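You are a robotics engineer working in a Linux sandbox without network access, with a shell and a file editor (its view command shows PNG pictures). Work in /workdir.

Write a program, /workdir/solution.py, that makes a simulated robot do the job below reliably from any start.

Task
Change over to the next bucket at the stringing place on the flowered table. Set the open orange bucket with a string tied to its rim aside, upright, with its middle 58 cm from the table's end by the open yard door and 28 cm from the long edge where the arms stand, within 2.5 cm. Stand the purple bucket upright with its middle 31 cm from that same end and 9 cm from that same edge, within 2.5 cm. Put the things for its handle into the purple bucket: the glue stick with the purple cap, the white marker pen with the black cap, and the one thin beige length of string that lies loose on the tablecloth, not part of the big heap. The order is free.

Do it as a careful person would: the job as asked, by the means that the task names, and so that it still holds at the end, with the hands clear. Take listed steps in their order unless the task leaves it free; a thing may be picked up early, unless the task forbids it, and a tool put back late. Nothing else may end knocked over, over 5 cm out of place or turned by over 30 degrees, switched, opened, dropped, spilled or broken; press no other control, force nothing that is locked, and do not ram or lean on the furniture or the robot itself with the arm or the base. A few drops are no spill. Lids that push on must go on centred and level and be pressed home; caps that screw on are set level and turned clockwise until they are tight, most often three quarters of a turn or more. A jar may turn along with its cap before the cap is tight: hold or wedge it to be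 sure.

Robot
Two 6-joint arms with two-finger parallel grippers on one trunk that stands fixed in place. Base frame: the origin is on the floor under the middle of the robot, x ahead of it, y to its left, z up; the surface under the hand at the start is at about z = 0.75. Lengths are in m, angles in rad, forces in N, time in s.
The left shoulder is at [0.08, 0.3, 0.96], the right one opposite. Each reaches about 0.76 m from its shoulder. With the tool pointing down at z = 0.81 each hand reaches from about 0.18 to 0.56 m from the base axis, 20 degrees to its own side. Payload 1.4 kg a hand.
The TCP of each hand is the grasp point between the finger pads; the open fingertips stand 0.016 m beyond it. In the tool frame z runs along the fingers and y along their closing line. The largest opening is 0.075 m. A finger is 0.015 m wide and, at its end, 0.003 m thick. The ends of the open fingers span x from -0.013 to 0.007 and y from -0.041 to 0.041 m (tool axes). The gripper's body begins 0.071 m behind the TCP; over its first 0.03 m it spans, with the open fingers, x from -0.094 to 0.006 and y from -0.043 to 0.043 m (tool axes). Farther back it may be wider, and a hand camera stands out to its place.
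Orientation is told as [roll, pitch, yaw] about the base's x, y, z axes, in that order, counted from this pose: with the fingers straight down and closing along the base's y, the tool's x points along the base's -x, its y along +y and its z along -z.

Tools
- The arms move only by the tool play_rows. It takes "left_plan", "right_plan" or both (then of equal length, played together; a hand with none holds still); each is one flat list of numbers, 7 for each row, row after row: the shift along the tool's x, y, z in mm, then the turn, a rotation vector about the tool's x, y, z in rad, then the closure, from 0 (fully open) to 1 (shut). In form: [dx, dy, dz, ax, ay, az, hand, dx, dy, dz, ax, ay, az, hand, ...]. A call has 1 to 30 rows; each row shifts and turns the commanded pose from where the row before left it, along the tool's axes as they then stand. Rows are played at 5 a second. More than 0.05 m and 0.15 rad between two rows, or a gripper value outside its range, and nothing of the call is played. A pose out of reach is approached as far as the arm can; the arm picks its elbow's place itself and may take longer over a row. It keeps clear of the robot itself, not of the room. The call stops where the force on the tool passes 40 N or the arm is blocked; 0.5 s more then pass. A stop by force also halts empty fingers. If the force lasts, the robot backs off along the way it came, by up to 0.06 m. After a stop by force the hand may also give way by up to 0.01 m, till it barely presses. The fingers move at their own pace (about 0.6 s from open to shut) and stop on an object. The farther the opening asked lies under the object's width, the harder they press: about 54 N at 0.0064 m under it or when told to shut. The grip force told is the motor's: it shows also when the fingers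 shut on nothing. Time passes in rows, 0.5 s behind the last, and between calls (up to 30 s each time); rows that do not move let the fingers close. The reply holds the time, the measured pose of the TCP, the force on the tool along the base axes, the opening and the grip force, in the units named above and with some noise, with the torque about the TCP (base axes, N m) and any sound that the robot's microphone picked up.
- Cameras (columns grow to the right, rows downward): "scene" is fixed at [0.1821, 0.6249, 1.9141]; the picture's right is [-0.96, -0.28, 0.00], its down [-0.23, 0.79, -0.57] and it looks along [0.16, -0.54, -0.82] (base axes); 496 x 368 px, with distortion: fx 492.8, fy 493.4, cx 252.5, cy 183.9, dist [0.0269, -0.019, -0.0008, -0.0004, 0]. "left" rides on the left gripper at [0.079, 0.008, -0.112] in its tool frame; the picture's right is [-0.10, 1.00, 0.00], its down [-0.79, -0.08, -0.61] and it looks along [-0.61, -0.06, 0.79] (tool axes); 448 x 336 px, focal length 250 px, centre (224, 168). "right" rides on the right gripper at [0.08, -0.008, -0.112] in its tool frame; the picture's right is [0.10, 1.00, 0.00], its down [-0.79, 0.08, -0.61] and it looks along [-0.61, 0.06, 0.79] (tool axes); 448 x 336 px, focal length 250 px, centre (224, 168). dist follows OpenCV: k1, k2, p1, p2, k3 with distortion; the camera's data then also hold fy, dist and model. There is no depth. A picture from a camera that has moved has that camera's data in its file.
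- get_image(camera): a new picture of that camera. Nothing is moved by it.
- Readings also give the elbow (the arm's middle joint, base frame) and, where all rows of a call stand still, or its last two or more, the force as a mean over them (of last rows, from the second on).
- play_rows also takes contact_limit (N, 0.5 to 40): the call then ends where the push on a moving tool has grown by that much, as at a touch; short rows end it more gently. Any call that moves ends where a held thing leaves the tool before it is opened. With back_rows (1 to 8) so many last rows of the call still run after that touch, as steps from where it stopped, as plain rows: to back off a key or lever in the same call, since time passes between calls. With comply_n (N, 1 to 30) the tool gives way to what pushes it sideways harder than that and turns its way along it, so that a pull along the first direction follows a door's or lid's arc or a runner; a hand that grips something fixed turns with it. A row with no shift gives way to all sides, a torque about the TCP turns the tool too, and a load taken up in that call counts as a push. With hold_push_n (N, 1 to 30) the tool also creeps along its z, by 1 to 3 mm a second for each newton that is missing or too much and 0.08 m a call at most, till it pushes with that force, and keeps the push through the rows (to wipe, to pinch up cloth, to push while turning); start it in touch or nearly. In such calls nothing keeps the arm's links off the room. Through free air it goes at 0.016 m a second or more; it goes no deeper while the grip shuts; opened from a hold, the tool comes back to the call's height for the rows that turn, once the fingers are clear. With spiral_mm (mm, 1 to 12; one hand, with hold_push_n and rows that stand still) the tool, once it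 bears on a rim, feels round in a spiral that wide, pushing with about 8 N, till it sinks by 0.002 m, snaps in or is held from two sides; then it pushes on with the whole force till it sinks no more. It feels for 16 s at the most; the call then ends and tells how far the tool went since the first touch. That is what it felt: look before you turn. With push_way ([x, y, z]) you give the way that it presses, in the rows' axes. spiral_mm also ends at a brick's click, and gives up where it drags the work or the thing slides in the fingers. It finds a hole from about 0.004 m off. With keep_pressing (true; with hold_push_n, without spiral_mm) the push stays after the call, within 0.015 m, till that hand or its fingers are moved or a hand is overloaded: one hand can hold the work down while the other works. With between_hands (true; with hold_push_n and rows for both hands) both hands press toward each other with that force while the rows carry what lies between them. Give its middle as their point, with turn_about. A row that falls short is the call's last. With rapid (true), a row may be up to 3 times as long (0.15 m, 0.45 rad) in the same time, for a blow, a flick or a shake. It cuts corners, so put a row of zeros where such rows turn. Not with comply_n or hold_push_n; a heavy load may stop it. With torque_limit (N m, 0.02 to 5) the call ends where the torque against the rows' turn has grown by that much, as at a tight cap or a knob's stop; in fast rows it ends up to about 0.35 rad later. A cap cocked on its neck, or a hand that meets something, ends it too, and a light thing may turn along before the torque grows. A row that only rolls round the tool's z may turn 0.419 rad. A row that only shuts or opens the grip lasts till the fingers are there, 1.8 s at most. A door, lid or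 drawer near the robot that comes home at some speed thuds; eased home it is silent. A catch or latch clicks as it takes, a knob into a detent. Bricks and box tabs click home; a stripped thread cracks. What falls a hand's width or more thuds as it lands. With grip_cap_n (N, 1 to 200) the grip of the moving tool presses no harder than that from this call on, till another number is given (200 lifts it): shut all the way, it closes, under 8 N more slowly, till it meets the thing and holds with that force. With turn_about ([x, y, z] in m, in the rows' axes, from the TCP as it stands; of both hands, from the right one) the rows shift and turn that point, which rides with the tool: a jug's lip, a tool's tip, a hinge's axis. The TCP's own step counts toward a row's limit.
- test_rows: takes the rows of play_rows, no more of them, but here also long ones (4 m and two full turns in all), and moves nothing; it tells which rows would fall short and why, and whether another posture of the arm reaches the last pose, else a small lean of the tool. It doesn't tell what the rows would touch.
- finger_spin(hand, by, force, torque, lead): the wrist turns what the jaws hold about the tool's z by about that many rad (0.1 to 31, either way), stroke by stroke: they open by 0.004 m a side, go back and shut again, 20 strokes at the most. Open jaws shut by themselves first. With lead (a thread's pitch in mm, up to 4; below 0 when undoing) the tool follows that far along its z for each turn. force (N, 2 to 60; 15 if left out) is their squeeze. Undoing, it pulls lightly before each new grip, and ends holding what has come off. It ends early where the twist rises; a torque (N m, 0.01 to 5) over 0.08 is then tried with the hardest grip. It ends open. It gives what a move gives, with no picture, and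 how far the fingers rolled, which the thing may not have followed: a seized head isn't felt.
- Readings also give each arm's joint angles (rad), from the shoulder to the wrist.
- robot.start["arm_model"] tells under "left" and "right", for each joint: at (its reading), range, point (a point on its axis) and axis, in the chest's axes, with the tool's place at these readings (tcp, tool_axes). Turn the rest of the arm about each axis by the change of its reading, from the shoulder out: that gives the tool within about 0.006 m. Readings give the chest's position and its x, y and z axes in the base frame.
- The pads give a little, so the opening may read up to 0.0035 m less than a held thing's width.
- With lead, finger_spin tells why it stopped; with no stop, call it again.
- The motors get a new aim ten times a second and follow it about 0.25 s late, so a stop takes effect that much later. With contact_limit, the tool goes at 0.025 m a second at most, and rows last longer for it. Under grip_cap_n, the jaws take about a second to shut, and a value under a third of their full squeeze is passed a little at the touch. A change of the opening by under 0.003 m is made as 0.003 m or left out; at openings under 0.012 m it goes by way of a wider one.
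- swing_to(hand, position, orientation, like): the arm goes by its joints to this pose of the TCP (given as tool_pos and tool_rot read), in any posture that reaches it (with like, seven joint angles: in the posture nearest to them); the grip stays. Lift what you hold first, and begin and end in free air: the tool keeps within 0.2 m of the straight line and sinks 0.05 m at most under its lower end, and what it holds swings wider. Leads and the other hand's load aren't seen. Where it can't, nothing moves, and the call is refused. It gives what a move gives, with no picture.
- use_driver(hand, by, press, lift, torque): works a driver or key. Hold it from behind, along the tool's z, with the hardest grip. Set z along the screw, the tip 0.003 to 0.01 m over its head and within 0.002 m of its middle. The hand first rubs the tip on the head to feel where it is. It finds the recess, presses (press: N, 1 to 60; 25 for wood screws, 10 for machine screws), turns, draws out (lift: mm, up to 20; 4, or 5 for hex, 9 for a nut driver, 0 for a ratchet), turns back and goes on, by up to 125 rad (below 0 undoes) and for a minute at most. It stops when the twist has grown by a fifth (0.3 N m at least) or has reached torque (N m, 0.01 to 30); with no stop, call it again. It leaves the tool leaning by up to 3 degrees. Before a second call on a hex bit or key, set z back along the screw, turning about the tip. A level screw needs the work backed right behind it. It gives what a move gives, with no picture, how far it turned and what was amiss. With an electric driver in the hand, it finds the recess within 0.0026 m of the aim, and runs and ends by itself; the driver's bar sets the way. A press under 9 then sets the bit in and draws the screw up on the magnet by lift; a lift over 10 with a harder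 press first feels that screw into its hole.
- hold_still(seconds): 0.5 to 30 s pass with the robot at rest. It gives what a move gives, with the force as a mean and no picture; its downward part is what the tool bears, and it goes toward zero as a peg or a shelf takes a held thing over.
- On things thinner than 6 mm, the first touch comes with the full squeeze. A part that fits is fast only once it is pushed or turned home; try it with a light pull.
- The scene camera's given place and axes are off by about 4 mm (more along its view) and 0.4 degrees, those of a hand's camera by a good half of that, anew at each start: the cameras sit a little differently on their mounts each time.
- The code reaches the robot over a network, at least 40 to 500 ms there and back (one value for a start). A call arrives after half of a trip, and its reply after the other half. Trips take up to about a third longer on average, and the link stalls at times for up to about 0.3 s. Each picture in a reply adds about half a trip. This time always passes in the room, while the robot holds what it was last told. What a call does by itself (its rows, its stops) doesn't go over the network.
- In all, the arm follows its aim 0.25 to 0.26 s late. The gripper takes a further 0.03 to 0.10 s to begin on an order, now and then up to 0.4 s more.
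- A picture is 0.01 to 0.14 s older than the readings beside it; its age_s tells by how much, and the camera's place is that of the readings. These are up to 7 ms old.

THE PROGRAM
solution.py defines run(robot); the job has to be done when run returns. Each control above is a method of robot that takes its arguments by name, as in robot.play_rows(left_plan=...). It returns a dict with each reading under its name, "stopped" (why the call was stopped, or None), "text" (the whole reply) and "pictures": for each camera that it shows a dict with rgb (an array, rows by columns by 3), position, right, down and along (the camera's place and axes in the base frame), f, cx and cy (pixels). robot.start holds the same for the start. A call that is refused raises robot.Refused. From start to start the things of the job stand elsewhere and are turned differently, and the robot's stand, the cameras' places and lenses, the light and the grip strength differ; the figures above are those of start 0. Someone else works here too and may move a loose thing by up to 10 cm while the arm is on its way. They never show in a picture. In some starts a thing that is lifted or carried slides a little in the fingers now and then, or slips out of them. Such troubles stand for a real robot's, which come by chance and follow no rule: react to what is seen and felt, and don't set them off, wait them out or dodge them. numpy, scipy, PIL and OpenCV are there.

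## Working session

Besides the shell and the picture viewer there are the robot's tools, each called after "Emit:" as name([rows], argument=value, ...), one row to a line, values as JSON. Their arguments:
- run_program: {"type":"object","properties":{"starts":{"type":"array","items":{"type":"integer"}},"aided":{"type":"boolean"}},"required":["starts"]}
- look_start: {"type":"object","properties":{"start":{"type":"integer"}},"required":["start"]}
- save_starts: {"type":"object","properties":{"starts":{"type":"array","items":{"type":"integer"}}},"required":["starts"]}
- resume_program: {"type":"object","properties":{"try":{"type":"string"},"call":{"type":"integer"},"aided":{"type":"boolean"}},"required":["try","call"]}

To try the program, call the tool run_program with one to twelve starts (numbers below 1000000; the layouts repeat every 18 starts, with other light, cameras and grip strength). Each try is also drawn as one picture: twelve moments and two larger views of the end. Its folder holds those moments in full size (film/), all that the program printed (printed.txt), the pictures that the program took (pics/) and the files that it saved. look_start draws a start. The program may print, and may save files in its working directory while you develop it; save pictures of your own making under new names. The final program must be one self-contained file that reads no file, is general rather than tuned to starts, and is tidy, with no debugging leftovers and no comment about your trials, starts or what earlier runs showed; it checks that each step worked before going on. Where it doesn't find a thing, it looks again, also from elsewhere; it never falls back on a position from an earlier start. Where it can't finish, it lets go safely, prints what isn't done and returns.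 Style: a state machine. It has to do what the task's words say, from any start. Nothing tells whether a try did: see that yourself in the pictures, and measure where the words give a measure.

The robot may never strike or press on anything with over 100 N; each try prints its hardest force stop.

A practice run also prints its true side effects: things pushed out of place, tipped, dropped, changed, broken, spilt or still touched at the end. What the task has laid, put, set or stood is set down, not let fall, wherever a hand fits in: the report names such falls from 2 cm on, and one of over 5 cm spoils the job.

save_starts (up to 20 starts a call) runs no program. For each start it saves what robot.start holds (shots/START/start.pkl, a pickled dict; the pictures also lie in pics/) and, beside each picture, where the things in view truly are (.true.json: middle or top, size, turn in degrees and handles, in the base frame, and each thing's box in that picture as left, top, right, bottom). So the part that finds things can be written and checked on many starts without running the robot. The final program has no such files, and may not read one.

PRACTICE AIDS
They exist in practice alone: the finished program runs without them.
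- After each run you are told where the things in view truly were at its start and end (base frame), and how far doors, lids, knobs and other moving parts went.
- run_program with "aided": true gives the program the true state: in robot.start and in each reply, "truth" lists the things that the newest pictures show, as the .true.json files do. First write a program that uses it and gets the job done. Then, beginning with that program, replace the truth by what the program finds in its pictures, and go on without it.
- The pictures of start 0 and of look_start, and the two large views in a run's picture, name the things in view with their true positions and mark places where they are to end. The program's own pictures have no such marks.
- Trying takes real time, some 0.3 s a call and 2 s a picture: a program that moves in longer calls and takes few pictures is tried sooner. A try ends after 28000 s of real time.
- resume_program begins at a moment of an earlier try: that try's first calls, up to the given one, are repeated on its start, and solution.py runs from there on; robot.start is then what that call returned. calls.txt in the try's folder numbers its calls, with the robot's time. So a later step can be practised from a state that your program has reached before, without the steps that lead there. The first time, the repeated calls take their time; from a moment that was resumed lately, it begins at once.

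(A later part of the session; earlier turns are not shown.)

```bash
cd /workdir && cat dev/p3_things.py
```

```text
# ------------------------------------------------------------------------------------ things

def grid_graph(costs):
    """Links neighbouring cells of finite cost; returns the graph and its cells."""
    cells = np.argwhere(np.isfinite(costs))
    numbers = np.full(np.add(costs.shape, 4), -1)
    numbers[tuple((cells + 2).T)] = np.arange(len(cells))
    own = costs[tuple(cells.T)]
    starts, ends, weights = [], [], []
    for step in ((0, 1), (1, 0), (1, 1), (1, -1), (1, 2), (1, -2), (2, 1), (2, -1)):
        other = numbers[tuple((cells + 2 + step).T)]
        linked = np.flatnonzero(other >= 0)
        starts.append(linked)
        ends.append(other[linked])
        weights.append(np.hypot(*step) * (own[linked] + own[other[linked]]) / 2)
    links = (np.concatenate(weights), (np.concatenate(starts), np.concatenate(ends)))
    return sparse.csr_matrix(links, shape=(len(cells),) * 2), cells


def traced(previous, last):
    """The nodes of a shortest path, from its source to the given one."""
    path = [last]
    while previous[path[-1]] >= 0:
        path.append(previous[path[-1]])
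    return path[::-1]


def resampled(points, spacing):
    lengths = np.r_[0.0, np.cumsum(norm(np.diff(points, axis=0)))]
    stations = np.linspace(0.0, lengths[-1], int(lengths[-1] / spacing + 1.5) + 1)
    return np.column_stack([np.interp(stations, lengths, column) for column in points.T])


def fall_cost(falls):
    return 100 * falls + 2 * ramp(falls, 0.012, 0.022) + 10 * ramp(falls, 0.035, 0.05)


class Table:
    """The table's corner between the arms' long edge and the end by the yard door, on their left."""

    def __init__(self):
        self.edges = np.zeros((2,) + WORK_AREA.shape, np.float32)
        self.corner = None
        self.yaw = 0.0

    def add(self, picture, hidden):
        """Collects edges. Only a camera over the table tells: others also see the cloth hang."""
        seen = np.float32(picture.top_view(picture.steep(0.4) & ~hidden, WORK_AREA) > 0.99)
        cloth = picture.top_view(picture.clothness(), WORK_AREA)
        for axis, inward in enumerate((1, -1)):
            def mean(image, first, last):
                weights = np.zeros(51)
                weights[25 + inward * np.arange(first, last + 1)] = 1 / (last - first + 1)
                return ndimage.correlate1d(image, weights, axis, mode='constant')

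            step = np.maximum(mean(cloth, 1, 3) - mean(cloth, -3, -1), 0.0)
            over = inward * (picture.eye - WORK_AREA.all_points())[..., axis] > 0.015
            self.edges[axis] += (step * ramp(mean(cloth, -25, -3), 0.2, 0.04)
                                 * (mean(seen, -20, 4) > 0.99) * over)
        self.fit()

    def fit(self):
        marks = [(WORK_AREA.points(np.argwhere(edge > 0.1)), edge[edge > 0.1]) for edge in self.edges]

        def line(axis, yaw):
            """Offset of the best line at this yaw, and the length of edge that supports it."""
            points, weights = marks[axis]
            offsets = points @ heading(yaw + axis * np.pi / 2)
            votes, bins = np.histogram(offsets, 1200, (-1.2, 1.2), weights=weights)
            votes = ndimage.gaussian_filter1d(votes, 1.0)
            near = np.abs(offsets - bins[votes.argmax()] - 0.001) < 0.007
            offset = (offsets * weights)[near].sum() / max(weights[near].sum(), 1e-9)
            return offset, votes.max() * WORK_AREA.pitch

        yaw = max(degrees(-8, 8, 0.2), key=lambda yaw: line(0, yaw)[1] + line(1, yaw)[1])
        (long_edge, long_support), (end, end_support) = line(0, yaw), line(1, yaw)
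        if long_support > 0.08 and end_support > 0.05:
            self.yaw = yaw
            self.corner = long_edge * heading(yaw) + end * heading(yaw + np.pi / 2) + TABLE_Z * UP

    def point(self, place):
        return self.corner + place[0] * heading(self.yaw) - place[1] * heading(self.yaw + np.pi / 2)

    def places(self, points):
        offsets = points - self.corner
        return np.stack([offsets @ heading(self.yaw), -offsets @ heading(self.yaw + np.pi / 2)], -1)

    def inset(self, points):
        """How far the points lie inside the two edges."""
        return self.places(points).min(-1)


class Heap(Lump):
    """The big heap of string: what looks broadly beige from every side."""

    def __init__(self):
        super().__init__(NO_SPHERES)
        self.views = np.zeros(WORK_AREA.shape)
        self.beige = np.zeros(WORK_AREA.shape)

    def distance(self, points):
        """It is soft, so its fringe may be brushed."""
        return super().distance(points) + 0.012

    def add(self, picture, hidden):
        seen = picture.top_view(picture.steep(0.4) & ~hidden, WORK_AREA) > 0.99
        self.views += seen
        self.beige += seen & (picture.top_view(picture.beigeness(), WORK_AREA) > 0.5)

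    def fit(self, table):
        area = (self.beige > 0.7 * self.views) & (table.inset(WORK_AREA.all_points()) > 0.0)
        area = cv2.morphologyEx(np.uint8(area), cv2.MORPH_CLOSE, np.ones((5, 5)))
        depth = np.minimum(ndimage.distance_transform_edt(area) * WORK_AREA.pitch, 0.055)
        balls = []
        while depth.max() > 0.007 and len(balls) < 50:
            cell = np.unravel_index(depth.argmax(), depth.shape)
            balls.append((*WORK_AREA.points(cell), depth[cell]))
            reach = max(depth[cell], 0.015) / WORK_AREA.pitch
            cv2.circle(depth, (int(cell[1]), int(cell[0])), int(reach), 0.0, -1)
        self.balls = np.reshape(balls, (-1, 4))


class Bucket(Cone):
    """An open bucket; it is held by its wall, just under the rim."""

    gap, least_gap = 0.044, 0.0008
    LEAN = np.radians(11)
    LIFT = 0.04

    def __init__(self, name, colour, place):
        super().__init__(None, BUCKET_FOOT, BUCKET_RIM, BUCKET_HEIGHT, hollow=True)
        self.name, self.colour, self.place = name, colour, place

    def grips(self, centres, inward, side, pitch):
        """Poses that hold the wall where inward is the angle from it towards the centre."""
        z = RIM_Z - 0.013
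        axes = (attitude(inward - side * np.pi / 2, 0.0, side * self.LEAN)
                @ turn(np.multiply.outer(-pitch, (0.0, 1.0, 0.0))))
        pads = at_height(centres - (self.radius_at(z) - 0.002) * heading(inward), z)
        return make_pose(pads + PAD_OFFSET * axes[..., 0], axes)


class Stick(Lump):
    """A round stick with a coloured cap and a white body; axis points towards the cap."""

    def __init__(self, name, length, radius, cap_length, body_length, colour, stands):
        super().__init__(None)
        self.gap, self.least_gap = 2 * radius + (0.026 if stands else 0.019), 1.2 * radius
        self.name, self.length, self.radius = name, length, radius
        self.colour, self.stands = colour, stands
        neck = length / 2 - cap_length
        self.parts = ((neck, length / 2), (neck - body_length, neck))
        self.centre = self.axis = None
        self.release_costs = {}
        self.failed_grips = []

    @property
    def upright(self):
        return self.axis[2] > 0.9

    def spheres(self):
        reach = self.length / 2 - 0.6 * self.radius
        return spheres_at(self.centre + np.outer(np.linspace(-reach, reach, 7), self.axis),
                          self.radius)

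    def match(self, picture, maps, usable, centre, axis):
        """For the cap and the body: how much their colour stands out there, and how much shows."""
        side = unit(np.cross(axis, (0.6, 0.0, 0.8)))
        angles = degrees(0, 330, 30)[:, None]
        ring = np.cos(angles) * side + np.sin(angles) * np.cross(axis, side)

        def outline(part, extra):
            ends = np.outer((part[0] - extra, part[1] + extra), axis)[:, None]
            return picture.outline((centre + ends + (self.radius + extra) * ring).reshape(-1, 3))

        shapes = [outline(part, 0.0) for part in self.parts]
        front = int((picture.eye - centre) @ axis < 0)
        contrasts, shares = [], []
        for index, (part, colour, (mask, area)) in enumerate(zip(self.parts, maps, shapes)):
            shown = mask & usable
            shares.append(cv2.countNonZero(shown) / max(area, 1.0))
            inside = shown if index == front else shown & ~shapes[front][0]
            around = outline(part, 0.005)[0] & usable & ~inside
            contrasts.append(cv2.mean(colour, inside)[0] - cv2.mean(colour, around)[0])
        return np.array(contrasts), np.minimum(shares, 1.0)

    def refine(self, score, centre, axis):
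        """Shifts and turns a guess as long as that raises its score."""
        best = score(centre, axis)
        for step in (0.006, 0.003, 0.0015, 0.0007):
            for _ in range(6):
                trials = [(centre + step * way, axis) for way in heading(degrees(0, 300, 60))]
                if axis[2] < 0.9:
                    trials += [(centre, turn(way * step * 12 * UP) @ axis) for way in (-1, 1)]
                scores = [score(*trial) for trial in trials]
                if max(scores) <= best:
                    break
                best, (centre, axis) = max(scores), trials[np.argmax(scores)]
        return centre, axis

    def guesses(self, picture, caps, table):
        """For each spot of the cap's colour on the table, the ways the stick may stand or lie."""
        cap = np.mean(self.parts[0])
        postures = [(self.radius, heading(degrees(0, 350, 10)))]
        if self.stands:
            postures.append((self.length / 2 + cap, [UP]))
        for height, axes in postures:
            spots = smooth(picture.top_view(caps, WORK_AREA, TABLE_Z + height), 3.0)
            spots *= table.inset(WORK_AREA.all_points()) > -0.01
            for _ in range(4):
                cell = np.unravel_index(spots.argmax(), spots.shape)
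                if spots[cell] < 0.3:
                    break
                yield [(WORK_AREA.points(cell, TABLE_Z + height) - cap * axis, axis) for axis in axes]
                cv2.circle(spots, (int(cell[1]), int(cell[0])), 18, 0.0, -1)

    def find(self, picture, room, partly=False):
        """Looks for the stick on the table; with partly, only where it was, and a part will do."""
        usable = np.uint8(picture.steep(0.35) & ~picture.covered_by(room.cones()))
        maps = np.float32(self.colour(picture)), np.float32(picture.whiteness())

        def score(centre, axis):
            contrasts, shares = self.match(picture, maps, usable, centre, axis)
            return (contrasts * ramp(shares, 0.0, 0.3)).sum()

        if partly:
            starts = [(self.centre, self.axis)]
        else:
            starts = [max(group, key=lambda guess: score(*guess))
                      for group in self.guesses(picture, maps[0] * usable, room.table)]
            starts = sorted(starts, key=lambda guess: -score(*guess))[:3]
        fits = [self.refine(score, *start) for start in starts]
        for centre, axis in sorted(fits, key=lambda fit: -score(*fit)):
            contrasts, shares = self.match(picture, maps, usable, centre, axis)
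            shown = shares > (0.3 if partly else 0.55)
            if ((shown.any() if partly else shown.all()) and (contrasts > (0.42, 0.33))[shown].all()
                    and room.table.inset(centre) > 0.0):
                self.centre, self.axis = centre, axis
                return True
        return False

    def pixels(self, picture, opening):
        """The pixels of the cap within a bucket's opening, if they make a fair piece of it."""
        area = cv2.morphologyEx(np.uint8((self.colour(picture) > 0.6) & opening), cv2.MORPH_OPEN,
                                np.ones((5, 5)))
        return np.argwhere(area) if area.sum() > 100 else ()

    def grips(self):
        """Poses that hold the stick, each with how awkward it is."""
        if self.upright:
            yaw, pitch = combinations(degrees(0, 345, 15), degrees(-15, 45, 15))
            position = self.centre + (self.length / 2 - 0.014) * UP
            return make_pose(position, attitude(yaw, pitch)), np.abs(pitch - 0.2)
        yaw, offset, pitch = combinations(bearing(self.axis) + np.array([0.0, np.pi]),
                                          np.linspace(-1, 1, 7) * (self.length / 2 - 0.017),
                                          degrees(-25, 35, 10))
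        positions = at_height(self.centre + offset[:, None] * heading(yaw), TABLE_Z + TIP_LENGTH)
        return make_pose(positions, attitude(yaw, pitch)), 0.3 * np.abs(pitch)

    def load(self, grip):
        """The held stick in the tool frame."""
        return carried(np.linalg.inv(grip), self.spheres())

    def releases(self, load, centre, yaws):
        """Poses that put the held stick into a bucket, each with a cost for how far it would sink.

        It is stood up near the wall, which leaves room for the next thing, or leant on the wall.
        """
        yaw, pitch, ahead, drop = combinations(yaws, degrees(-15, 45, 5),
                                               np.linspace(-0.042, 0.042, 15),
                                               (0.0, 0.006, 0.012, 0.02, 0.03, 0.045))
        axes = attitude(yaw, pitch)
        half = axes @ (load[-1, :3] - load[0, :3]) / 2
        half *= np.where(half[:, 2:] < 0, -1, 1)
        offset, height = ahead[:, None] * heading(yaw), half[:, 2] + self.radius
        positions = at_height(centre + offset, FLOOR_Z + height + drop) - axes @ load[:, :3].mean(0)
        to_wall = BUCKET_FOOT + 0.003 - ((offset - half) * unit(at_height(half, 0.0))).sum(-1)
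        leaning = self.radius + np.sqrt(np.maximum(norm(half)**2 - to_wall**2 / 4, 0.0))
        standing = self.stands & (unit(half)[:, 2] > np.cos(0.06))
        falls = drop + np.where(standing, 0.0, np.maximum(height - np.maximum(leaning, 0.02), 0.0))
        costs = fall_cost(falls) + standing * 2 * ramp(np.abs(ahead), 0.042, 0.0)
        return make_pose(positions, axes), costs


class String(Lump):
    """The loose string, as points a centimetre apart."""

    name = 'loose string'
    gap, least_gap = 0.036, -np.inf
    upright = False
    SPACING = 0.01

    def __init__(self):
        super().__init__(None)
        self.points = self.centre = None
        self.failed_grips = []

    def spheres(self):
        return spheres_at(self.points, 0.002)

    def lines(self, picture, room):
        """The beige lines on the table that belong neither to the heap nor to the orange bucket."""
        points = WORK_AREA.all_points()
        usable = picture.steep(0.5) & ~picture.covered_by(room.cones())
        threads = picture.top_view(cv2.dilate(np.uint8(picture.threads() & usable), np.ones((2, 2))),
                                   WORK_AREA, TABLE_Z + 0.001) > 0.3
        found = points[threads]
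        threads[threads] = ((room.table.inset(found) > 0.003) & (room.heap.distance(found) > 0.04)
                            & (apart(found, room.orange.centre) > BUCKET_RIM + 0.015))
        labels = ndimage.label(cv2.dilate(np.uint8(threads), np.ones((4, 4))), np.ones((3, 3)))[0]
        return [self.middle_line(labels == label, threads)
                for label in np.flatnonzero(np.bincount(labels.ravel()) > 80)[1:]]

    def lies_along(self, points, picture, room):
        return any((cdist(points, line).min(1) < 0.008).sum() >= 4
                   for line in self.lines(picture, room))

    def stayed_behind(self, picture, room, hand):
        """Whether it lies as before on the camera's side of the hand, where it can't be hanging."""
        towards_camera = unit(at_height(picture.eye - hand, 0.0))
        return self.lies_along(self.points[(self.points - hand) @ towards_camera > 0.015],
                               picture, room)

    def find(self, picture, room, partly=False):
        """Looks for the string on the table; with partly, only where it was, and a part will do."""
        if partly:
            return self.lies_along(self.points, picture, room)
        line = max(self.lines(picture, room), key=len, default=())
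        if len(line) < 7:
            return False
        self.points, self.centre = line, line[len(line) // 2]
        return True

    def middle_line(self, area, threads):
        """The longest way through the area, keeping to the threads."""
        graph, cells = grid_graph(np.where(area, 2.0 - smooth(threads, 1.0), np.inf))
        first = dijkstra(graph, False, 0).argmax()
        lengths, previous = dijkstra(graph, False, first, return_predecessors=True)
        path = cells[traced(previous, lengths.argmax())]
        path = ndimage.uniform_filter1d(path.astype(float), 5, axis=0, mode='nearest')
        return resampled(WORK_AREA.points(path), self.SPACING)

    def pixels(self, picture, opening):
        """The pixels of thread within a bucket's opening, if they make a fair length of it."""
        area = picture.threads() & opening
        return np.argwhere(area) if area.sum() > 60 else ()

    def grips(self):
        """Poses that pinch the string, best at its middle and across it."""
        count = len(self.points)
        index, twist, flip, pitch = combinations(np.arange(2, count - 2), degrees(-40, 40, 20),
                                                 (0.0, np.pi), degrees(-10, 30, 10))
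        yaw = bearing(self.points[index + 2] - self.points[index - 2]) + twist + flip
        poses = make_pose(at_height(self.points[index], TABLE_Z + TIP_LENGTH), attitude(yaw, pitch))
        return poses, 0.3 * np.abs(index - (count - 1) / 2) + 2 * twist**2 + np.abs(pitch - 0.1)

    def load(self, grip):
        """The space that the string takes as it hangs from the fingers, in the tool frame."""
        index = apart(self.points, place_of(grip)).argmin()
        leg = STRING_LENGTH - self.SPACING * min(index, len(self.points) - 1 - index)
        depths = TIP_LENGTH + np.linspace(0.02, leg - 0.02, 5)
        return spheres_at(np.outer(depths, (0.0, 0.0, 1.0)), 0.02)

    def releases(self, load, centre, yaws):
        """Poses that lay the string into a bucket, each with a cost for how far it would fall."""
        yaw, pitch, ahead, height = combinations(yaws, degrees(-10, 30, 10),
                                                 np.linspace(-0.05, 0.02, 8),
                                                 np.linspace(0.04, 0.13, 10))
        positions = at_height(centre + ahead[:, None] * heading(yaw), FLOOR_Z + height)
        return make_pose(positions, attitude(yaw, pitch)), fall_cost((height - 0.04) / 2)


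class Room:
    """What is known of the table and the things on it.

    stowed holds, for each item in the purple bucket, its spheres from the bucket's centre.
    """

    def __init__(self):
        self.cloth, self.table, self.heap = ClothMap(), Table(), Heap()
        self.orange = Bucket('orange bucket', Picture.orangeness, ORANGE_PLACE)
        self.purple = Bucket('purple bucket', Picture.purpleness, PURPLE_PLACE)
        self.string = String()
        self.glue = Stick('glue stick', 0.097, 0.0122, 0.042, 0.055, Picture.purpleness, True)
        self.marker = Stick('marker pen', 0.135, 0.009, 0.049, 0.079, Picture.blackness, False)
        self.buckets = (self.orange, self.purple)
        self.items = (self.string, self.marker, self.glue)
        self.stacks = []
        self.stowed = {}

    def cones(self):
        return [bucket for bucket in self.buckets if bucket.centre is not None] + self.stacks

    def obstacles(self, *but):
        sticks = [item for item in self.loose_items() if item is not self.string]
        return [thing for thing in self.cones() + sticks + [self.heap] if thing not in but]

    def loose_items(self):
        """The items that are known to be on the table."""
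        return [item for item in self.items if item.centre is not None and item not in self.stowed]

    def miss(self, bucket):
        return apart(bucket.centre, self.table.point(bucket.place))

    def contents(self, centre, *items):
        """What is in the purple bucket of these items, if it stands at this centre."""
        return [Lump(self.stowed[item] + (*centre, 0.0)) for item in items if item in self.stowed]

    def find_in_bucket(self, item, picture, released=NO_SPHERES):
        """Notes the item as stowed if it shows in the purple bucket; released tells its place."""
        centre = self.purple.centre
        ring = centre + (BUCKET_RIM - 0.008) * heading(degrees(0, 350, 10))
        opening = (picture.outline(at_height(ring, RIM_Z))[0] > 0) & picture.valid
        pixels = item.pixels(picture, opening)
        if len(pixels):
            seen = picture.hit(picture.rays(pixels[::len(pixels) // 30, ::-1]), FLOOR_Z)
            sunk = spheres_at(at_height(released, FLOOR_Z + 0.02), released[:, 3])
            spheres = np.r_[released, sunk] if len(released) else spheres_at(seen, 0.002)
            self.stowed[item] = spheres - (*centre, 0.0)
        return len(pixels) > 0

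    def name_bucket(self, picture, centre):
        """Which bucket has its rim here, by its colour or else by its place, and how doubtfully."""
        sight = unit(at_height(centre, RIM_Z) - picture.eye)
        if self.table.corner is not None and self.table.inset(centre) < 0.02 or any(
                apart(picture.hit(sight, TABLE_Z + stack.height), stack.centre) < 0.04
                for stack in self.stacks):
            return None, np.inf
        shares = [bucket.moved_to(centre).wall_share(picture, bucket.colour(picture))
                  for bucket in self.buckets]
        distances = [0.12 if bucket.centre is None else apart(bucket.centre, centre)
                     for bucket in self.buckets]
        nearest = self.buckets[np.argmin(distances)]
        if min(distances) < 0.03:
            return nearest, 0
        if max(shares) > 0.1 + 2 * min(shares):
            plain_view = sight[2] < -0.75 or picture.is_overview
            coloured = np.argmax(shares)
            known = self.buckets[coloured].centre is not None
            if plain_view or known and distances[coloured] < 0.13:
                return self.buckets[coloured], 1
        elif min(distances) < 0.115 or sight[2] < -0.9:
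            return nearest, 2
        return None, np.inf

    def find_buckets(self, picture):
        """Notes the buckets that the picture shows, and tells which."""
        named = [(*self.name_bucket(picture, centre), centre)
                 for centre in picture.circles(BUCKET_RIM, RIM_Z)]
        seen = []
        for bucket, _, centre in sorted(named, key=lambda entry: entry[1]):
            if bucket is not None and bucket not in seen:
                bucket.centre = centre
                seen.append(bucket)
        return seen

    def find_stacks(self, picture):
        for centre in picture.circles(BUCKET_FOOT, TABLE_Z + STACK_HEIGHT):
            stack = Cone(centre, BUCKET_RIM + 0.005, BUCKET_FOOT, STACK_HEIGHT)
            if (stack.wall_share(picture, picture.orangeness()) > 0.15
                    and all(apart(centre, cone.centre) > 0.12 for cone in self.cones())):
                self.stacks.append(stack)

    def study(self, picture):
        """Takes in all that stands on the table, its cloth and its edges."""
        self.find_buckets(picture)
        self.find_stacks(picture)
        hidden = picture.covered_by(self.cones())
        for layer in (self.cloth, self.table, self.heap):
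            layer.add(picture, hidden)
```

```bash
cd /workdir && cat dev/p2_pictures.py; cat dev/hooks.py; cat dev/build.sh; cat tmp/show.sh; cat tmp/lib.py; cat tmp/t_v.py; cat tmp/ed.py
```

```text
# ---------------------------------------------------------------------------------- pictures

class Grid:
    """A level raster; rows run along x and columns along y."""

    def __init__(self, low, high, pitch):
        self.low, self.pitch = np.array(low[:2], float), pitch
        self.shape = tuple(np.ceil((np.array(high[:2]) - self.low) / pitch).astype(int))

    @classmethod
    def around(cls, point, reach, pitch):
        return cls(point[:2] - reach, point[:2] + reach, pitch)

    def points(self, cells, z=TABLE_Z):
        return at_height(self.low + np.asarray(cells) * self.pitch, z)

    def all_points(self, z=TABLE_Z):
        return self.points(np.moveaxis(np.indices(self.shape), 0, -1), z)

    def cell(self, point):
        cell = np.round((point[:2] - self.low) / self.pitch).astype(int)
        return tuple(np.clip(cell, 0, np.array(self.shape) - 1))


WORK_AREA = Grid((0.1, -0.75), (1.0, 0.65), 0.002)


def smooth(image, sigma):
    return cv2.GaussianBlur(np.asarray(image, np.float32), (0, 0), sigma)


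def peak_of(scores):
    """Place of the highest score, to a fraction of a cell; None if it lies on the border."""
    i, j = np.unravel_index(scores.argmax(), scores.shape)
    if not (0 < i < scores.shape[0] - 1 and 0 < j < scores.shape[1] - 1):
        return None
    lines = np.array([scores[i - 1:i + 2, j], scores[i, j - 1:j + 2]])
    curvature = np.minimum(lines[:, 0] - 2 * lines[:, 1] + lines[:, 2], -1e-9)
    return (i, j) + 0.5 * (lines[:, 0] - lines[:, 2]) / curvature


class Picture:
    """An undistorted picture with its camera's pose, and its colours freed from their cast.

    red is about 0.6 on the cloth's ground and near 0 on white, grey and black things. blue is 0 on
    the cloth, positive on purple, negative on beige and orange. light is 0 on the cloth's ground.
    """

    def __init__(self, data, cast):
        rgb = np.ascontiguousarray(data['rgb'], np.uint8)
        self.lens = np.array([[data['f'], 0.0, data['cx']],
                              [0.0, data.get('fy', data['f']), data['cy']], [0.0, 0.0, 1.0]])
        self.camera = make_pose(data['position'],
                                np.column_stack([data['right'], data['down'], data['along']]))
        self.valid = np.ones(rgb.shape[:2], bool)
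        if data.get('dist') is not None:
            maps = cv2.initUndistortRectifyMap(self.lens, np.array(data['dist'], float), None,
                                               self.lens, rgb.shape[1::-1], cv2.CV_32FC1)
            rgb = cv2.remap(rgb, *maps, cv2.INTER_CUBIC, borderMode=cv2.BORDER_REPLICATE)
            self.valid = cv2.remap(np.float32(self.valid), *maps, cv2.INTER_LINEAR) > 0.99
        logs = np.log(smooth(rgb, 0.6) + 4)
        red = logs[..., 0] - logs[..., 1]
        blue = logs[..., 2] - logs[..., 1] - 0.18 * red
        self.ground = (red > 0.32) & (red < 1.0) & (np.abs(blue) < 0.22) & (logs[..., 0] > 3.5)
        self.cast = cast
        if self.ground.mean() > 0.03:
            self.cast = (np.percentile(red[self.ground], 65) - 0.6, np.median(blue[self.ground]),
                         np.median(logs[..., 0][self.ground]))
        self.red, self.blue, self.light = (
            np.float32(value - part) for value, part in zip((red, blue, logs[..., 0]), self.cast))

    @property
    def eye(self):
        return place_of(self.camera)

    @property
    def is_overview(self):
        return self.eye[2] > TABLE_Z + 0.7

    def project(self, points):
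        seen = (points - self.eye) @ axes_of(self.camera) @ self.lens.T
        return seen[..., :2] / np.maximum(seen[..., 2:], 1e-3)

    def rays(self, pixels=None):
        if pixels is None:
            pixels = np.moveaxis(np.indices(self.valid.shape)[::-1], 0, -1)
        return at_height(pixels, 1.0) @ (axes_of(self.camera) @ np.linalg.inv(self.lens)).T

    def hit(self, rays, z):
        """Where the rays meet a level plane."""
        return self.eye + rays * ((z - self.eye[2]) / np.minimum(rays[..., 2:], -1e-3))

    def sample(self, image, points):
        """The image's values where these points show; 0 outside the picture."""
        pixels = np.moveaxis(self.project(points)[..., ::-1], -1, 0)
        return ndimage.map_coordinates(np.float32(image), pixels, order=1)

    def top_view(self, image, grid, z=TABLE_Z):
        plane = np.column_stack([(0, grid.pitch, 0), (grid.pitch, 0, 0),
                                 at_height(grid.low, z) - self.eye])
        return cv2.warpPerspective(np.float32(image), self.lens @ axes_of(self.camera).T @ plane,
                                   (int(grid.shape[1]), int(grid.shape[0])),
                                   flags=cv2.INTER_LINEAR | cv2.WARP_INVERSE_MAP)

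    def steep(self, slope):
        """Pixels that show something other than the hand and look down at least this steeply."""
        return self.valid & (unit(self.rays())[..., 2] < -np.sin(slope))

    def covered_by(self, cones):
        """Pixels that show one of these cones."""
        rays = self.rays()[::2, ::2]
        covered = np.zeros(rays.shape[:2], np.uint8)
        for cone in cones:
            for z in TABLE_Z + np.linspace(0.0, cone.height + 0.004, 16):
                covered |= apart(self.hit(rays, z), cone.centre) < cone.radius_at(z) + 0.006
        return cv2.resize(covered, self.valid.shape[::-1]) > 0

    def outline(self, points):
        """Mask of the points' convex outline, and its area with what lies outside the picture."""
        hull = cv2.convexHull(np.int32(np.clip(self.project(points), -2000, 2000) * 16))
        mask = cv2.fillConvexPoly(np.zeros(self.valid.shape, np.uint8), hull, 1, shift=4)
        return mask, cv2.contourArea(hull) / 256

    def clothness(self):
        excess = np.exp(self.light) - np.exp(self.light - self.red)
        return ramp(excess, 0.05, 0.4) * ramp(np.abs(self.blue), 0.3, 0.18)

    def whiteness(self):
        green = self.light - self.red
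        return ramp(green - cv2.blur(green, (61, 61)), 0.1, 0.45) * ramp(self.red, 0.26, 0.14)

    def blackness(self):
        shortfall = cv2.morphologyEx(self.light, cv2.MORPH_BLACKHAT, np.ones((41, 41)))
        return ramp(shortfall, 0.4, 0.85) * ramp(self.red, 0.45, 0.3) * ramp(self.blue, -0.3, -0.2)

    def purpleness(self):
        return ramp(self.blue, 0.15, 0.3) * ramp(self.red, 0.05, 0.2)

    def orangeness(self):
        return ramp(self.blue, -0.3, -0.5) * ramp(self.red, 0.5, 0.75)

    def beigeness(self):
        return ramp(self.blue, -0.17, -0.3) * ramp(self.red, 0.6, 0.48)

    def threads(self):
        """Pixels on thin beige lines over the cloth or over white."""
        blue = smooth(self.blue, 1.2)
        xx, xy, yy = (cv2.Sobel(blue, cv2.CV_32F, *order) / 4 for order in ((2, 0), (1, 1), (0, 2)))
        ridge = (xx + yy) / 2 + np.hypot((xx - yy) / 2, xy) - np.hypot(*np.gradient(blue)) / 2
        noise = np.median(np.abs(xx[self.valid]))
        labels = ndimage.label(ridge > max(0.009, 3 * noise), np.ones((3, 3)))[0]
        strong = np.unique(labels[ridge > max(0.018, 6 * noise)])
        coloured = np.abs(cv2.medianBlur(np.uint8(np.clip(128 + 200 * self.blue, 0, 255)), 13) - 128.0)
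        plain = cv2.erode(np.uint8((coloured < 34) & self.valid), np.ones((9, 9))) > 0
        return np.isin(labels, strong[strong > 0]) & plain

    def circles(self, radius, z):
        """Centres of the level, white-edged circles of this size and height, the best first."""
        grid = WORK_AREA
        seen = cv2.erode(np.float32(self.top_view(self.steep(0.3), grid, z) > 0.99), np.ones((5, 5)))
        slopes = np.gradient(smooth(self.top_view(self.light - self.red, grid, z), 0.7))
        strength = seen / np.sqrt(slopes[0]**2 + slopes[1]**2 + 0.05**2)
        white = self.top_view(ramp(self.red, 0.3, 0.18) * ramp(np.abs(self.blue), 0.3, 0.18), grid, z)
        size = int(radius / grid.pitch) + 4
        offsets = np.mgrid[-size:size + 1, -size:size + 1] * grid.pitch
        beyond = np.hypot(*offsets) - radius

        def mean(image, weights, total):
            return cv2.filter2D(np.float32(image), -1, weights / total.sum(),
                                borderType=cv2.BORDER_CONSTANT)

        ring, disc = np.exp(-0.5 * (beyond / 0.0015)**2), np.float32(beyond < -0.004)
        edge = -sum(mean(slope * strength, ring * offset / radius, ring)
                    for slope, offset in zip(slopes, offsets))
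        scores = edge / np.maximum(mean(seen, ring, ring), 0.55)
        scores *= mean(white * seen, disc, disc) > 0.75 * mean(seen, disc, disc)
        centres = []
        while scores.max() > 0.4 and (peak := peak_of(scores)) is not None:
            centres.append(grid.points(peak))
            cv2.circle(scores, tuple(int(v) for v in peak[::-1]), int(1.5 * size), 0.0, -1)
        return centres


class ClothMap:
    """The tablecloth's pattern from above, as the scene camera has seen it."""

    PATCH = 12

    def __init__(self):
        self.pattern = np.zeros(WORK_AREA.shape, np.float32)
        self.known = np.zeros(WORK_AREA.shape, bool)

    def add(self, picture, hidden):
        fresh = ~self.known
        self.pattern[fresh] = picture.top_view(picture.red, WORK_AREA)[fresh]
        self.known |= picture.top_view(picture.steep(0.4) & ~hidden, WORK_AREA) > 0.99

    def matches(self, picture, usable, search, stride):
        """Pairs of places: where patches of the picture seem to lie, and where they do lie."""
        half, wide = self.PATCH, self.PATCH + search
        view = picture.top_view(smooth(picture.red, 1.0), WORK_AREA)
        size = (2 * half + 1,) * 2
        usable = (self.known & (cv2.blur(picture.top_view(usable, WORK_AREA), size) > 0.99)
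                  & (cv2.blur(picture.top_view(picture.ground, WORK_AREA), size) > 0.3))
        seeming, true = [], []
        for i, j in np.argwhere(usable[wide:-wide:stride, wide:-wide:stride]) * stride + wide:
            patch = view[i - half:i + half + 1, j - half:j + half + 1]
            scores = cv2.matchTemplate(self.pattern[i - wide:i + wide + 1, j - wide:j + wide + 1],
                                       patch, cv2.TM_CCOEFF_NORMED)
            peak = peak_of(scores)
            if peak is not None and scores.max() > 0.75 and patch.std() > 0.03:
                seeming.append((i, j))
                true.append(peak + (i - search, j - search))
        return [WORK_AREA.points(np.reshape(cells, (-1, 2))) for cells in (seeming, true)]

    def locate(self, picture, tool, doubt, mount):
        """The nudge from a guess at the tool's pose to its true pose, and the doubt left; or None.

        A doubt is the covariance of a nudge.
        """
        def misses(nudge):
            camera = nudged(tool, nudge) @ mount
            rays = sights @ axes_of(camera).T
            spots = place_of(camera) + rays * (TABLE_Z - place_of(camera)[2]) / rays[:, 2:]
            return (spots - true)[:, :2]

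        def residuals(nudge, scale):
            miss = misses(nudge)
            weight = 1 / np.hypot(1.0, norm(miss) / scale) / (0.0003 * np.sqrt(len(miss) + 30))
            return np.r_[(miss * weight[:, None]).ravel(), firmness @ nudge]

        nudge, firmness = np.zeros(6), np.linalg.inv(np.linalg.cholesky(doubt))
        picture.camera = tool @ mount
        usable = picture.steep(0.45)
        for search, stride, scales in ((24, 10, (0.03, 0.008, 0.003)), (6, 8, (0.003, 0.0015))):
            picture.camera = nudged(tool, nudge) @ mount
            seeming, true = self.matches(picture, usable, search, stride)
            if len(true) < 10:
                return None
            sights = (seeming - picture.eye) @ axes_of(picture.camera)
            for scale in scales:
                fit = least_squares(residuals, nudge, args=(scale,), x_scale='jac')
                nudge = fit.x
        agreeing = true[norm(misses(nudge)) < 0.0025, :2]
        if len(agreeing) < max(12, 0.5 * len(true)) or norm(agreeing.std(0)) < 0.03:
            return None
        return nudge, np.linalg.inv(fit.jac.T @ fit.jac)


class Mount:
    """Where a hand camera sits on its tool, refined by how its pictures show the open fingers."""

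    # Outline of a finger: x, y beyond half the gap, z, and the way out of the finger in y and z.
    FINGER = np.array([(0.001, 0.0004, 0.016, -1, 0), (-0.006, 0.0, 0.014, -1, 0),
                       (-0.014, 0.0006, 0.008, -1, 0), (-0.025, 0.0011, -0.003, -1, 0),
                       (-0.04, 0.0015, -0.022, -1, 0), (0.005, 0.0043, 0.013, 1, 0),
                       (0.005, 0.0055, 0.006, 1, 0), (0.005, 0.0069, -0.002, 1, 0),
                       (0.005, 0.0095, -0.012, 1, 0), (0.005, 0.0144, -0.024, 1, 0),
                       (0.005, 0.0188, -0.034, 1, 0), (0.005, 0.002, 0.016, 0, 1.5),
                       (0.005, 0.003, 0.016, 0, 1.5)])
    FINGER_ROOT = np.array([(0.005, 0.035, -0.053), (0.005, 0.0, -0.053), (-0.06, 0.0, -0.05),
                            (-0.06, 0.035, -0.053)])
    RAIL = np.column_stack(combinations((-0.09, 0.003), (-0.05, 0.05), (-0.085, -0.052)))

    def __init__(self, given):
        self.given = given
        across = np.linspace(-0.006, 0.006, 13)
        self.trials = np.column_stack(combinations(across, across, np.linspace(-0.016, 0.016, 27)))
        self.scores = -norm(self.trials / (0.006, 0.006, 0.012))**2

    @property
    def pose(self):
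        return shifted(self.given, axes_of(self.given) @ self.trials[self.scores.argmax()])

    @staticmethod
    def on_finger(points, gap, side):
        return (points + (0.0, gap / 2, 0.0)) * (1, side, 1)

    def learn(self, picture, gap):
        picture.camera = self.given
        step = 0.0008 * np.column_stack([np.zeros(len(self.FINGER)), self.FINGER[:, 3:]])
        shifts = (self.trials @ axes_of(self.given).T)[:, None]
        for side in (-1, 1):
            outside, inside = (
                picture.sample(picture.light, self.on_finger(edge, gap, side) - shifts)
                for edge in (self.FINGER[:, :3] + step, self.FINGER[:, :3] - step))
            self.scores += np.clip(outside - inside, -0.2, 1.0).sum(-1)

    def mask_hand(self, picture, gap):
        picture.camera = self.pose
        hand = picture.outline(self.RAIL)[0]
        for side in (-1, 1):
            for part in (self.FINGER[:, :3], np.r_[self.FINGER[(4, 10), :3], self.FINGER_ROOT]):
                hand |= picture.outline(self.on_finger(part, gap, side))[0]
        picture.valid &= cv2.dilate(hand, np.ones((9, 9))) == 0




# ---- development hooks
import pickle as _pk, time as _tm, builtins as _bi, traceback as _tb
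_dbg = open('dbg.txt', 'w'); _log = []; _J = {}
def dbg(*a): _bi.print(*a, file=_dbg, flush=True)
def print(*a): _bi.print(*a); dbg('  !!', *a)
def mm(v): return '-' if v is None else np.round(np.asarray(v) * 1000).astype(int).tolist()
def dg(v): return np.round(np.degrees(v), 1).tolist()
def att_of(P):
    R = axes_of(P); return dg(Rotation.from_matrix(R @ FINGERS_DOWN).as_euler('xyz')[::-1] * (1, -1, 1))
_NAMES = {'paper bucket with a string': 'O', 'paper bucket': 'P', 'glue stick': 'G', 'marker pen': 'M', 'stray string': 'S'}
def _picture(self, camera, reply=None, _f=Link.picture):
    fresh = reply is None
    reply = reply or self.robot.get_image(camera=camera)
    p = _f(self, camera, reply)
    if fresh:
        _log.append(dict(cam=camera, pic=reply['pictures'][camera], state={k: v for k, v in self.readings.items() if k not in ('pictures', 'text', 'truth')}, truth=reply.get('truth'), tag=_J.get('state'), obj=p))
        dbg('  pic', len(_log) - 1, camera, ' '.join(f"{_NAMES[t['name']]}{mm(t['centre'])}t{t.get('tilt')}" for t in reply.get('truth') or [] if t['name'] in _NAMES and t.get('tilt') != 180).replace(', ', ','))
    return p
Link.picture = _picture
def _play(self, _f=Link.play, **a):
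    r = _f(self, **a)
    if r: dbg('  stop:', r.split('; the commanded')[0].replace('the force on the tool changed by as much as was asked', 'touch'), a.get('contact_limit'))
    return r
Link.play = _play
def _look(self, cloth, _f=Arm.look):
    o = self.calibration.offsets.copy(); g = self.pose; p = _f(self, cloth); e = difference(self.read_pose, self.pose); n = difference(g, self.pose)
    dbg('   at', mm(place_of(self.pose)), att_of(self.pose), 'err', mm(e[:3]), dg(e[3:]), 'NOREG' if (o == self.calibration.offsets).all() else ('new', mm(n[:3]), dg(norm(n[3:]))))
    return p
Arm.look = _look
def _feel(self, z, beyond, _f=Arm.feel_down):
    T = [(mm(place_of(self.pose)[2] - z), self.link.readings[self.side + '_force'][2])]
    def sh(*a, **k):
        r = Arm.shift(self, *a, **k); T.append((mm(place_of(self.pose)[2] - z), self.link.readings[self.side + '_force'][2])); return r
    self.shift = sh
    try: r = _f(self, z, beyond)
    finally: del self.shift
    dbg('   feel', mm(r), 'at', mm(place_of(self.pose)), ' '.join(f'{a}/{b}' for a, b in T)); return r
Arm.feel_down = _feel
def _fb(self, picture, _f=Room.find_buckets):
    r = _f(self, picture); _dbg.write('   sees ' + ''.join(b.name[0] for b in r) + '|'); return r
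Room.find_buckets = _fb
def _summary(j):
    r = j.room
    return ' '.join(f'{n}{mm(t.centre)}' for n, t in zip('OPSMG', r.buckets + r.items)).replace(', ', ',')
for _s in State:
    if _s is State.DONE: continue
    def _wrap(self, _f=getattr(Job, _s.name.lower()), _n=_s.name):
        _J['state'] = _n; t = _tm.process_time()
        dbg(_n, getattr(self.thing, 'name', ''), 't', self.link.readings['clock'])
        try: return _f(self)
        finally:
            if _n == 'SURVEY': dbg('   corner', mm(self.room.table.corner), dg(self.room.table.yaw), 'stacks', [mm(s.centre) for s in self.room.stacks], 'heap', len(self.room.heap.balls))
            if _n in ('SURVEY', 'SET_BUCKET_DOWN', 'FIND_ITEM', 'REACH_ITEM', 'INSPECT', 'RECOVER', 'REACH_BUCKET'): dbg('   ', _summary(self), 'cpu', round(_tm.process_time() - t, 1))
            if _n in ('REACH_BUCKET', 'REACH_ITEM', 'CARRY_ITEM') and self.plan.arm:
                P = self.plan.poses.reshape(-1, 4, 4)
                dbg('   plan', round(self.plan.cost, 2), self.plan.arm.side, *[(mm(place_of(p)), att_of(p)) for p in (P[(0, -1), :] if len(P) > 1 else P)])
            if _n.startswith(('GRIP', 'CARRY')): dbg('   gap', self.arm.gap)
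    setattr(Job, _s.name.lower(), _wrap)
def run(robot):
    job = Job(robot)
    try: job.run()
    except Exception: dbg(_tb.format_exc()); _bi.print(_tb.format_exc()[-600:])
    for e in _log:
        p = e.pop('obj'); e['camera'] = p.camera; e['valid'] = np.packbits(p.valid); e['cast'] = p.cast
    r = job.room
    _pk.dump(dict(start=robot.start, log=_log, corner=r.table.corner, yaw=r.table.yaw, stacks=[s.centre for s in r.stacks], heap=r.heap.balls), open('log.pkl', 'wb'))
#!/bin/sh
cd /workdir/dev; cat p1_base.py p2_pictures.py p3_things.py p4_arm.py p5_job.py > /workdir/solution.py
[ "$1" = final ] || cat hooks.py $2 >> /workdir/solution.py
python -c "compile(open('/workdir/solution.py').read(),'s','exec')"
#!/bin/sh
# show.sh RUN PATTERN N
grep -A${3:-30} -m1 "$2" /workdir/runs/$1/dbg.txt | grep -v "^CHOOSE" | sed 's/tNone//; s/, /,/g; s/,750\]/]/g' | cut -c1-${4:-190}
import sys,time,pickle,glob,json; sys.path.insert(0,'tmp')
for f in('p1_base','p2_pictures','p3_things','p4_arm','p5_job'):
    try: exec(open(f'/workdir/dev/{f}.py').read())
    except FileNotFoundError: pass
C0=(0,0,4.8)
def rp(st,h): return make_pose(st[h+'_tool_pos'],Rotation.from_euler('xyz',st[h+'_tool_rot']).as_matrix()@FINGERS_DOWN)
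def old_log(d):
    L=pickle.load(open('runs/'+d+'/log.pkl','rb')); cm=ClothMap()
    for e in L['log'][::-1]:
        if e['cam']=='scene': cm.add(Picture(e['pic'],C0),np.zeros(e['pic']['rgb'].shape[:2],bool)); break
    M={h:Mount(np.linalg.inv(rp(L['start'],h))@Picture(L['start']['pictures'][h],C0).camera) for h in('left','right')}
    err={h:np.zeros(6) for h in M}
    for e in L['log']:
        h=e['cam']; p=Picture(e['pic'],C0)
        if h!='scene':
            read=p.camera@np.linalg.inv(M[h].given); gap=e['state'][h+'_finger_gap']
            if gap>0.07: M[h].learn(p,gap)
            M[h].mask_hand(p,gap)
            T=cm.locate(p,nudged(read,err[h]),np.repeat((0.004,0.015) if err[h].any() else (0.012,0.06),3),M[h].pose)
            if T is not None: err[h]=difference(read,T)
            p.camera=nudged(read,err[h])@M[h].pose
        yield e,p
class Fake:
    class Refused(Exception): pass
    def __init__(s,start): s.start=start
def job_for(n=7):
    st=pickle.load(open(f'/workdir/shots/{n}/start.pkl','rb'))
    return Job(Fake(st))
def mm(v): return '-' if v is None else np.round(np.asarray(v)*1000).astype(int).tolist()
def att_of(P): return np.round(np.degrees(Rotation.from_matrix(axes_of(P)@FINGERS_DOWN).as_euler('xyz')[::-1]*(1,-1,1)),1).tolist()
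def job_from(d,line=None):
    import re
    L=pickle.load(open(d+'/log.pkl','rb')); j=Job(Fake(L['start'])); r=j.room
    r.table.corner=L['corner']; r.table.yaw=L['yaw']; r.heap.balls=L['heap']
    r.stacks=[Cone(c,BUCKET_RIM+0.005,BUCKET_FOOT,STACK_HEIGHT) for c in L['stacks']]
    for n,v in re.findall(r'([OPSGM])\[([-0-9,]+)\]',line or ''):
        t=dict(zip('OPSMG',r.buckets+r.items))[n]; t.centre=np.array(eval(v))/1000
        if n=='S': t.points=t.centre+np.outer(np.linspace(-.1,.1,21),[1,0,0])
        if n=='G': t.axis=UP
        if n=='M': t.axis=np.array([1.,0,0])
    return j,r,L
def log_pic(e):
    p=Picture(e['pic'],e['cast']); p.camera=e['camera']; p.valid=np.unpackbits(e['valid'])[:p.valid.size].reshape(p.valid.shape)>0; return p
exec(open('/workdir/tmp/lib.py').read())
d=sys.argv[1]; j,r,L=job_from(d); ims=[]
for i in map(int,sys.argv[2:]):
    e=L['log'][i]; p=log_pic(e); im=np.ascontiguousarray(e['pic']['rgb'])[:336,:448].copy()
    if 'heap' in __import__('os').environ:
        for b in r.heap.balls:
            cv2.polylines(im,[np.int32(p.project(b[:3]+b[3]*heading(degrees(0,340,20))))],True,(0,255,0),1)
    cv2.putText(im,str(i),(4,16),0,.6,(255,255,0),2); ims.append(im)
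while len(ims)%3 and len(ims)>3: ims.append(ims[0]*0)
cv2.imwrite('tmp/v.png',np.vstack([np.hstack(ims[k:k+3]) for k in range(0,len(ims),3)])[...,::-1])
def sub(f,a,b):
    s=open(f).read(); assert s.count(a)==1,(f,a,s.count(a)); open(f,'w').write(s.replace(a,b))
p1,p2,p3,p4,p5=('/workdir/dev/'+n+'.py' for n in('p1_base','p2_pictures','p3_things','p4_arm','p5_job'))
hk='/workdir/dev/hooks.py'
```

```bash
cd /workdir && sh dev/build.sh && python -m pyflakes solution.py 2>&1 | head; ls runs
```

```text
python3.13: No module named pyflakes
002_start10
003_start7
004_start10
004_start17
004_start4
004_start7
005_start7
008_start7
009_start1
009_start4
009_start7
010_start1
010_start4
```

Emit:
run_program(starts=[1,4,7], aided=true)

```text
start 1: the program ran to its end; ended at 595 s after 303 calls; force stops 0; side effects: none; picture: runs/011_start1/film.png
truly, at the start (base frame, m): paper bucket with a string middle [0.295, 0.01, 0.826], turned 177.0 degrees; work table top [0.5, -0.19, 0.75], turned -90.0 degrees; paper bucket middle [0.49, 0.05, 0.825], turned -90.0 degrees; glue stick middle [0.263, -0.231, 0.798], turned 174.0 degrees; marker pen middle [0.27, -0.13, 0.759], turned 0.0 degrees; stray string middle [0.287, 0.321, 0.751]; string offcut middle [0.401, -0.31, 0.791]; bundle string middle [0.355, -0.274, 0.781]; bundle string middle [0.359, -0.271, 0.779]; bundle string middle [0.361, -0.268, 0.779]; bundle string middle [0.351, -0.277, 0.779]; bundle string middle [0.351, -0.273, 0.78]; bundle string middle [0.347, -0.283, 0.78]; bundle string middle [0.359, -0.266, 0.779]; bundle string middle [0.364, -0.266, 0.777]; bundle string middle [0.353, -0.277, 0.778]
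truly, at the end (base frame, m): paper bucket with a string middle [0.477, -0.138, 0.826], turned 146.0 degrees; paper bucket middle [0.286, 0.132, 0.825], turned -65.0 degrees; glue stick middle [0.263, -0.231, 0.798], turned 174.0 degrees; marker pen middle [0.287, 0.131, 0.779], turned 2.0 degrees; stray string middle [0.3, 0.166, 0.76]; string offcut middle [0.262, -0.403, 0.782]; long loose string middle [0.352, -0.414, 0.803]; string heap middle [0.354, -0.412, 0.773]; string offcut middle [0.276, -0.313, 0.766]; string offcut middle [0.401, -0.31, 0.791]; bundle string middle [0.345, -0.285, 0.78]; bundle string middle [0.347, -0.285, 0.779]; bundle string middle [0.347, -0.283, 0.78]; bundle string middle [0.341, -0.282, 0.778]; tumbler middle [0.29, -0.73, 0.796], turned -90.0 degrees; bundle string middle [0.343, -0.277, 0.779]
CHECK_ITEM: the loose string is not seen in the bucket
REACH_ITEM: the glue stick is not where it was seen
REACH_ITEM: the glue stick is not where it was seen
REACH_ITEM: the glue stick is not where it was seen
REACH_ITEM: the glue stick is not where it was seen
REACH_ITEM: the glue stick is not where it was seen
REACH_ITEM: the glue stick is not where it was seen
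REACH_ITEM: the glue stick is not where it was seen
REACH_ITEM: the glue stick is not where it was seen
Not done: the glue stick is not in the purple bucket.

start 4: the program ran to its end; ended at 459 s after 235 calls; force stops 0; side effects: none; picture: runs/011_start4/film.png
truly, at the start (base frame, m): paper bucket with a string middle [0.415, 0.01, 0.826], turned -66.0 degrees; work table top [0.6, -0.19, 0.75], turned -90.0 degrees; paper bucket middle [0.59, 0.05, 0.825], turned -90.0 degrees; glue stick middle [0.379, -0.171, 0.798], turned -123.0 degrees; marker pen middle [0.37, -0.13, 0.759], turned 0.0 degrees; stray string middle [0.387, 0.321, 0.751]; bundle string middle [0.445, -0.285, 0.78]; bundle string middle [0.441, -0.282, 0.778]; bundle string middle [0.447, -0.283, 0.78]; bundle string middle [0.443, -0.277, 0.779]; bundle string middle [0.447, -0.285, 0.779]; bundle string middle [0.448, -0.276, 0.78]; bundle string middle [0.451, -0.277, 0.779]; bundle string middle [0.451, -0.273, 0.78]; bundle string middle [0.449, -0.276, 0.777]; string offcut middle [0.376, -0.313, 0.766]
truly, at the end (base frame, m): paper bucket with a string middle [0.579, -0.141, 0.826], turned -91.0 degrees; paper bucket middle [0.392, 0.129, 0.825], turned -91.0 degrees; glue stick middle [0.376, 0.153, 0.772], turned 119.0 degrees; marker pen middle [0.39, 0.129, 0.78], turned 31.0 degrees; stray string middle [0.371, 0.155, 0.759]; string offcut middle [0.362, -0.403, 0.782]; long loose string middle [0.452, -0.414, 0.803]; string heap middle [0.454, -0.412, 0.773]; string offcut middle [0.376, -0.313, 0.766]; tumbler middle [0.39, -0.73, 0.796], turned -90.0 degrees; bundle string middle [0.445, -0.285, 0.78]; bundle string middle [0.441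, -0.282, 0.778]; bundle string middle [0.447, -0.285, 0.779]; bundle string middle [0.447, -0.283, 0.78]; bundle string middle [0.443, -0.277, 0.779]; bundle string middle [0.448, -0.276, 0.78]
CHECK_ITEM: the loose string is not seen in the bucket
The job is done.

start 7: the program ran to its end; ended at 222 s after 81 calls; force stops 0; side effects: film bag was pushed out of place; picture: runs/011_start7/film.png
truly, at the start (base frame, m): paper bucket with a string middle [0.365, -0.09, 0.826], turned -66.0 degrees; work table top [0.55, -0.29, 0.75], turned -90.0 degrees; paper bucket middle [0.54, -0.05, 0.825], turned -90.0 degrees; glue stick middle [0.307, -0.308, 0.798], turned -134.0 degrees; marker pen middle [0.32, -0.23, 0.759], turned 0.0 degrees; stray string middle [0.337, 0.221, 0.751]; bundle string middle [0.409, -0.366, 0.779]; bundle string middle [0.411, -0.368, 0.779]; bundle string middle [0.414, -0.366, 0.777]; bundle string middle [0.401, -0.373, 0.78]; bundle string middle [0.41, -0.367, 0.777]; bundle string middle [0.409, -0.371, 0.779]; bundle string middle [0.405, -0.374, 0.781]; bundle string middle [0.404, -0.372, 0.779]; bundle string middle [0.398, -0.376, 0.78]; bundle string middle [0.405, -0.371, 0.777]
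truly, at the end (base frame, m): paper bucket with a string middle [0.365, -0.09, 0.826], turned -66.0 degrees; work table top [0.55, -0.29, 0.75], turned -90.0 degrees; paper bucket middle [0.61, 0.029, 0.825], turned -102.0 degrees; glue stick middle [0.307, -0.308, 0.798], turned -134.0 degrees; marker pen middle [0.32, -0.23, 0.759], turned 0.0 degrees; stray string middle [0.337, 0.221, 0.751]; string offcut middle [0.312, -0.503, 0.782]; long loose string middle [0.402, -0.514, 0.803]; string offcut middle [0.326, -0.413, 0.766]; string heap middle [0.404, -0.512, 0.773]; bundle string middle [0.395, -0.385, 0.78]; bundle string middle [0.391, -0.382, 0.778]; bundle string middle [0.397, -0.385, 0.779]; bundle string middle [0.397, -0.383, 0.78]; bundle string middle [0.393, -0.377, 0.779]; bundle string middle [0.398, -0.376, 0.78]
SURVEY: the purple bucket is not seen standing on the table
Not done: the loose string is not in the purple bucket; the marker pen is not in the purple bucket; the glue stick is not in the purple bucket; the orange bucket is not at its place; the purple bucket is not at its place.
```

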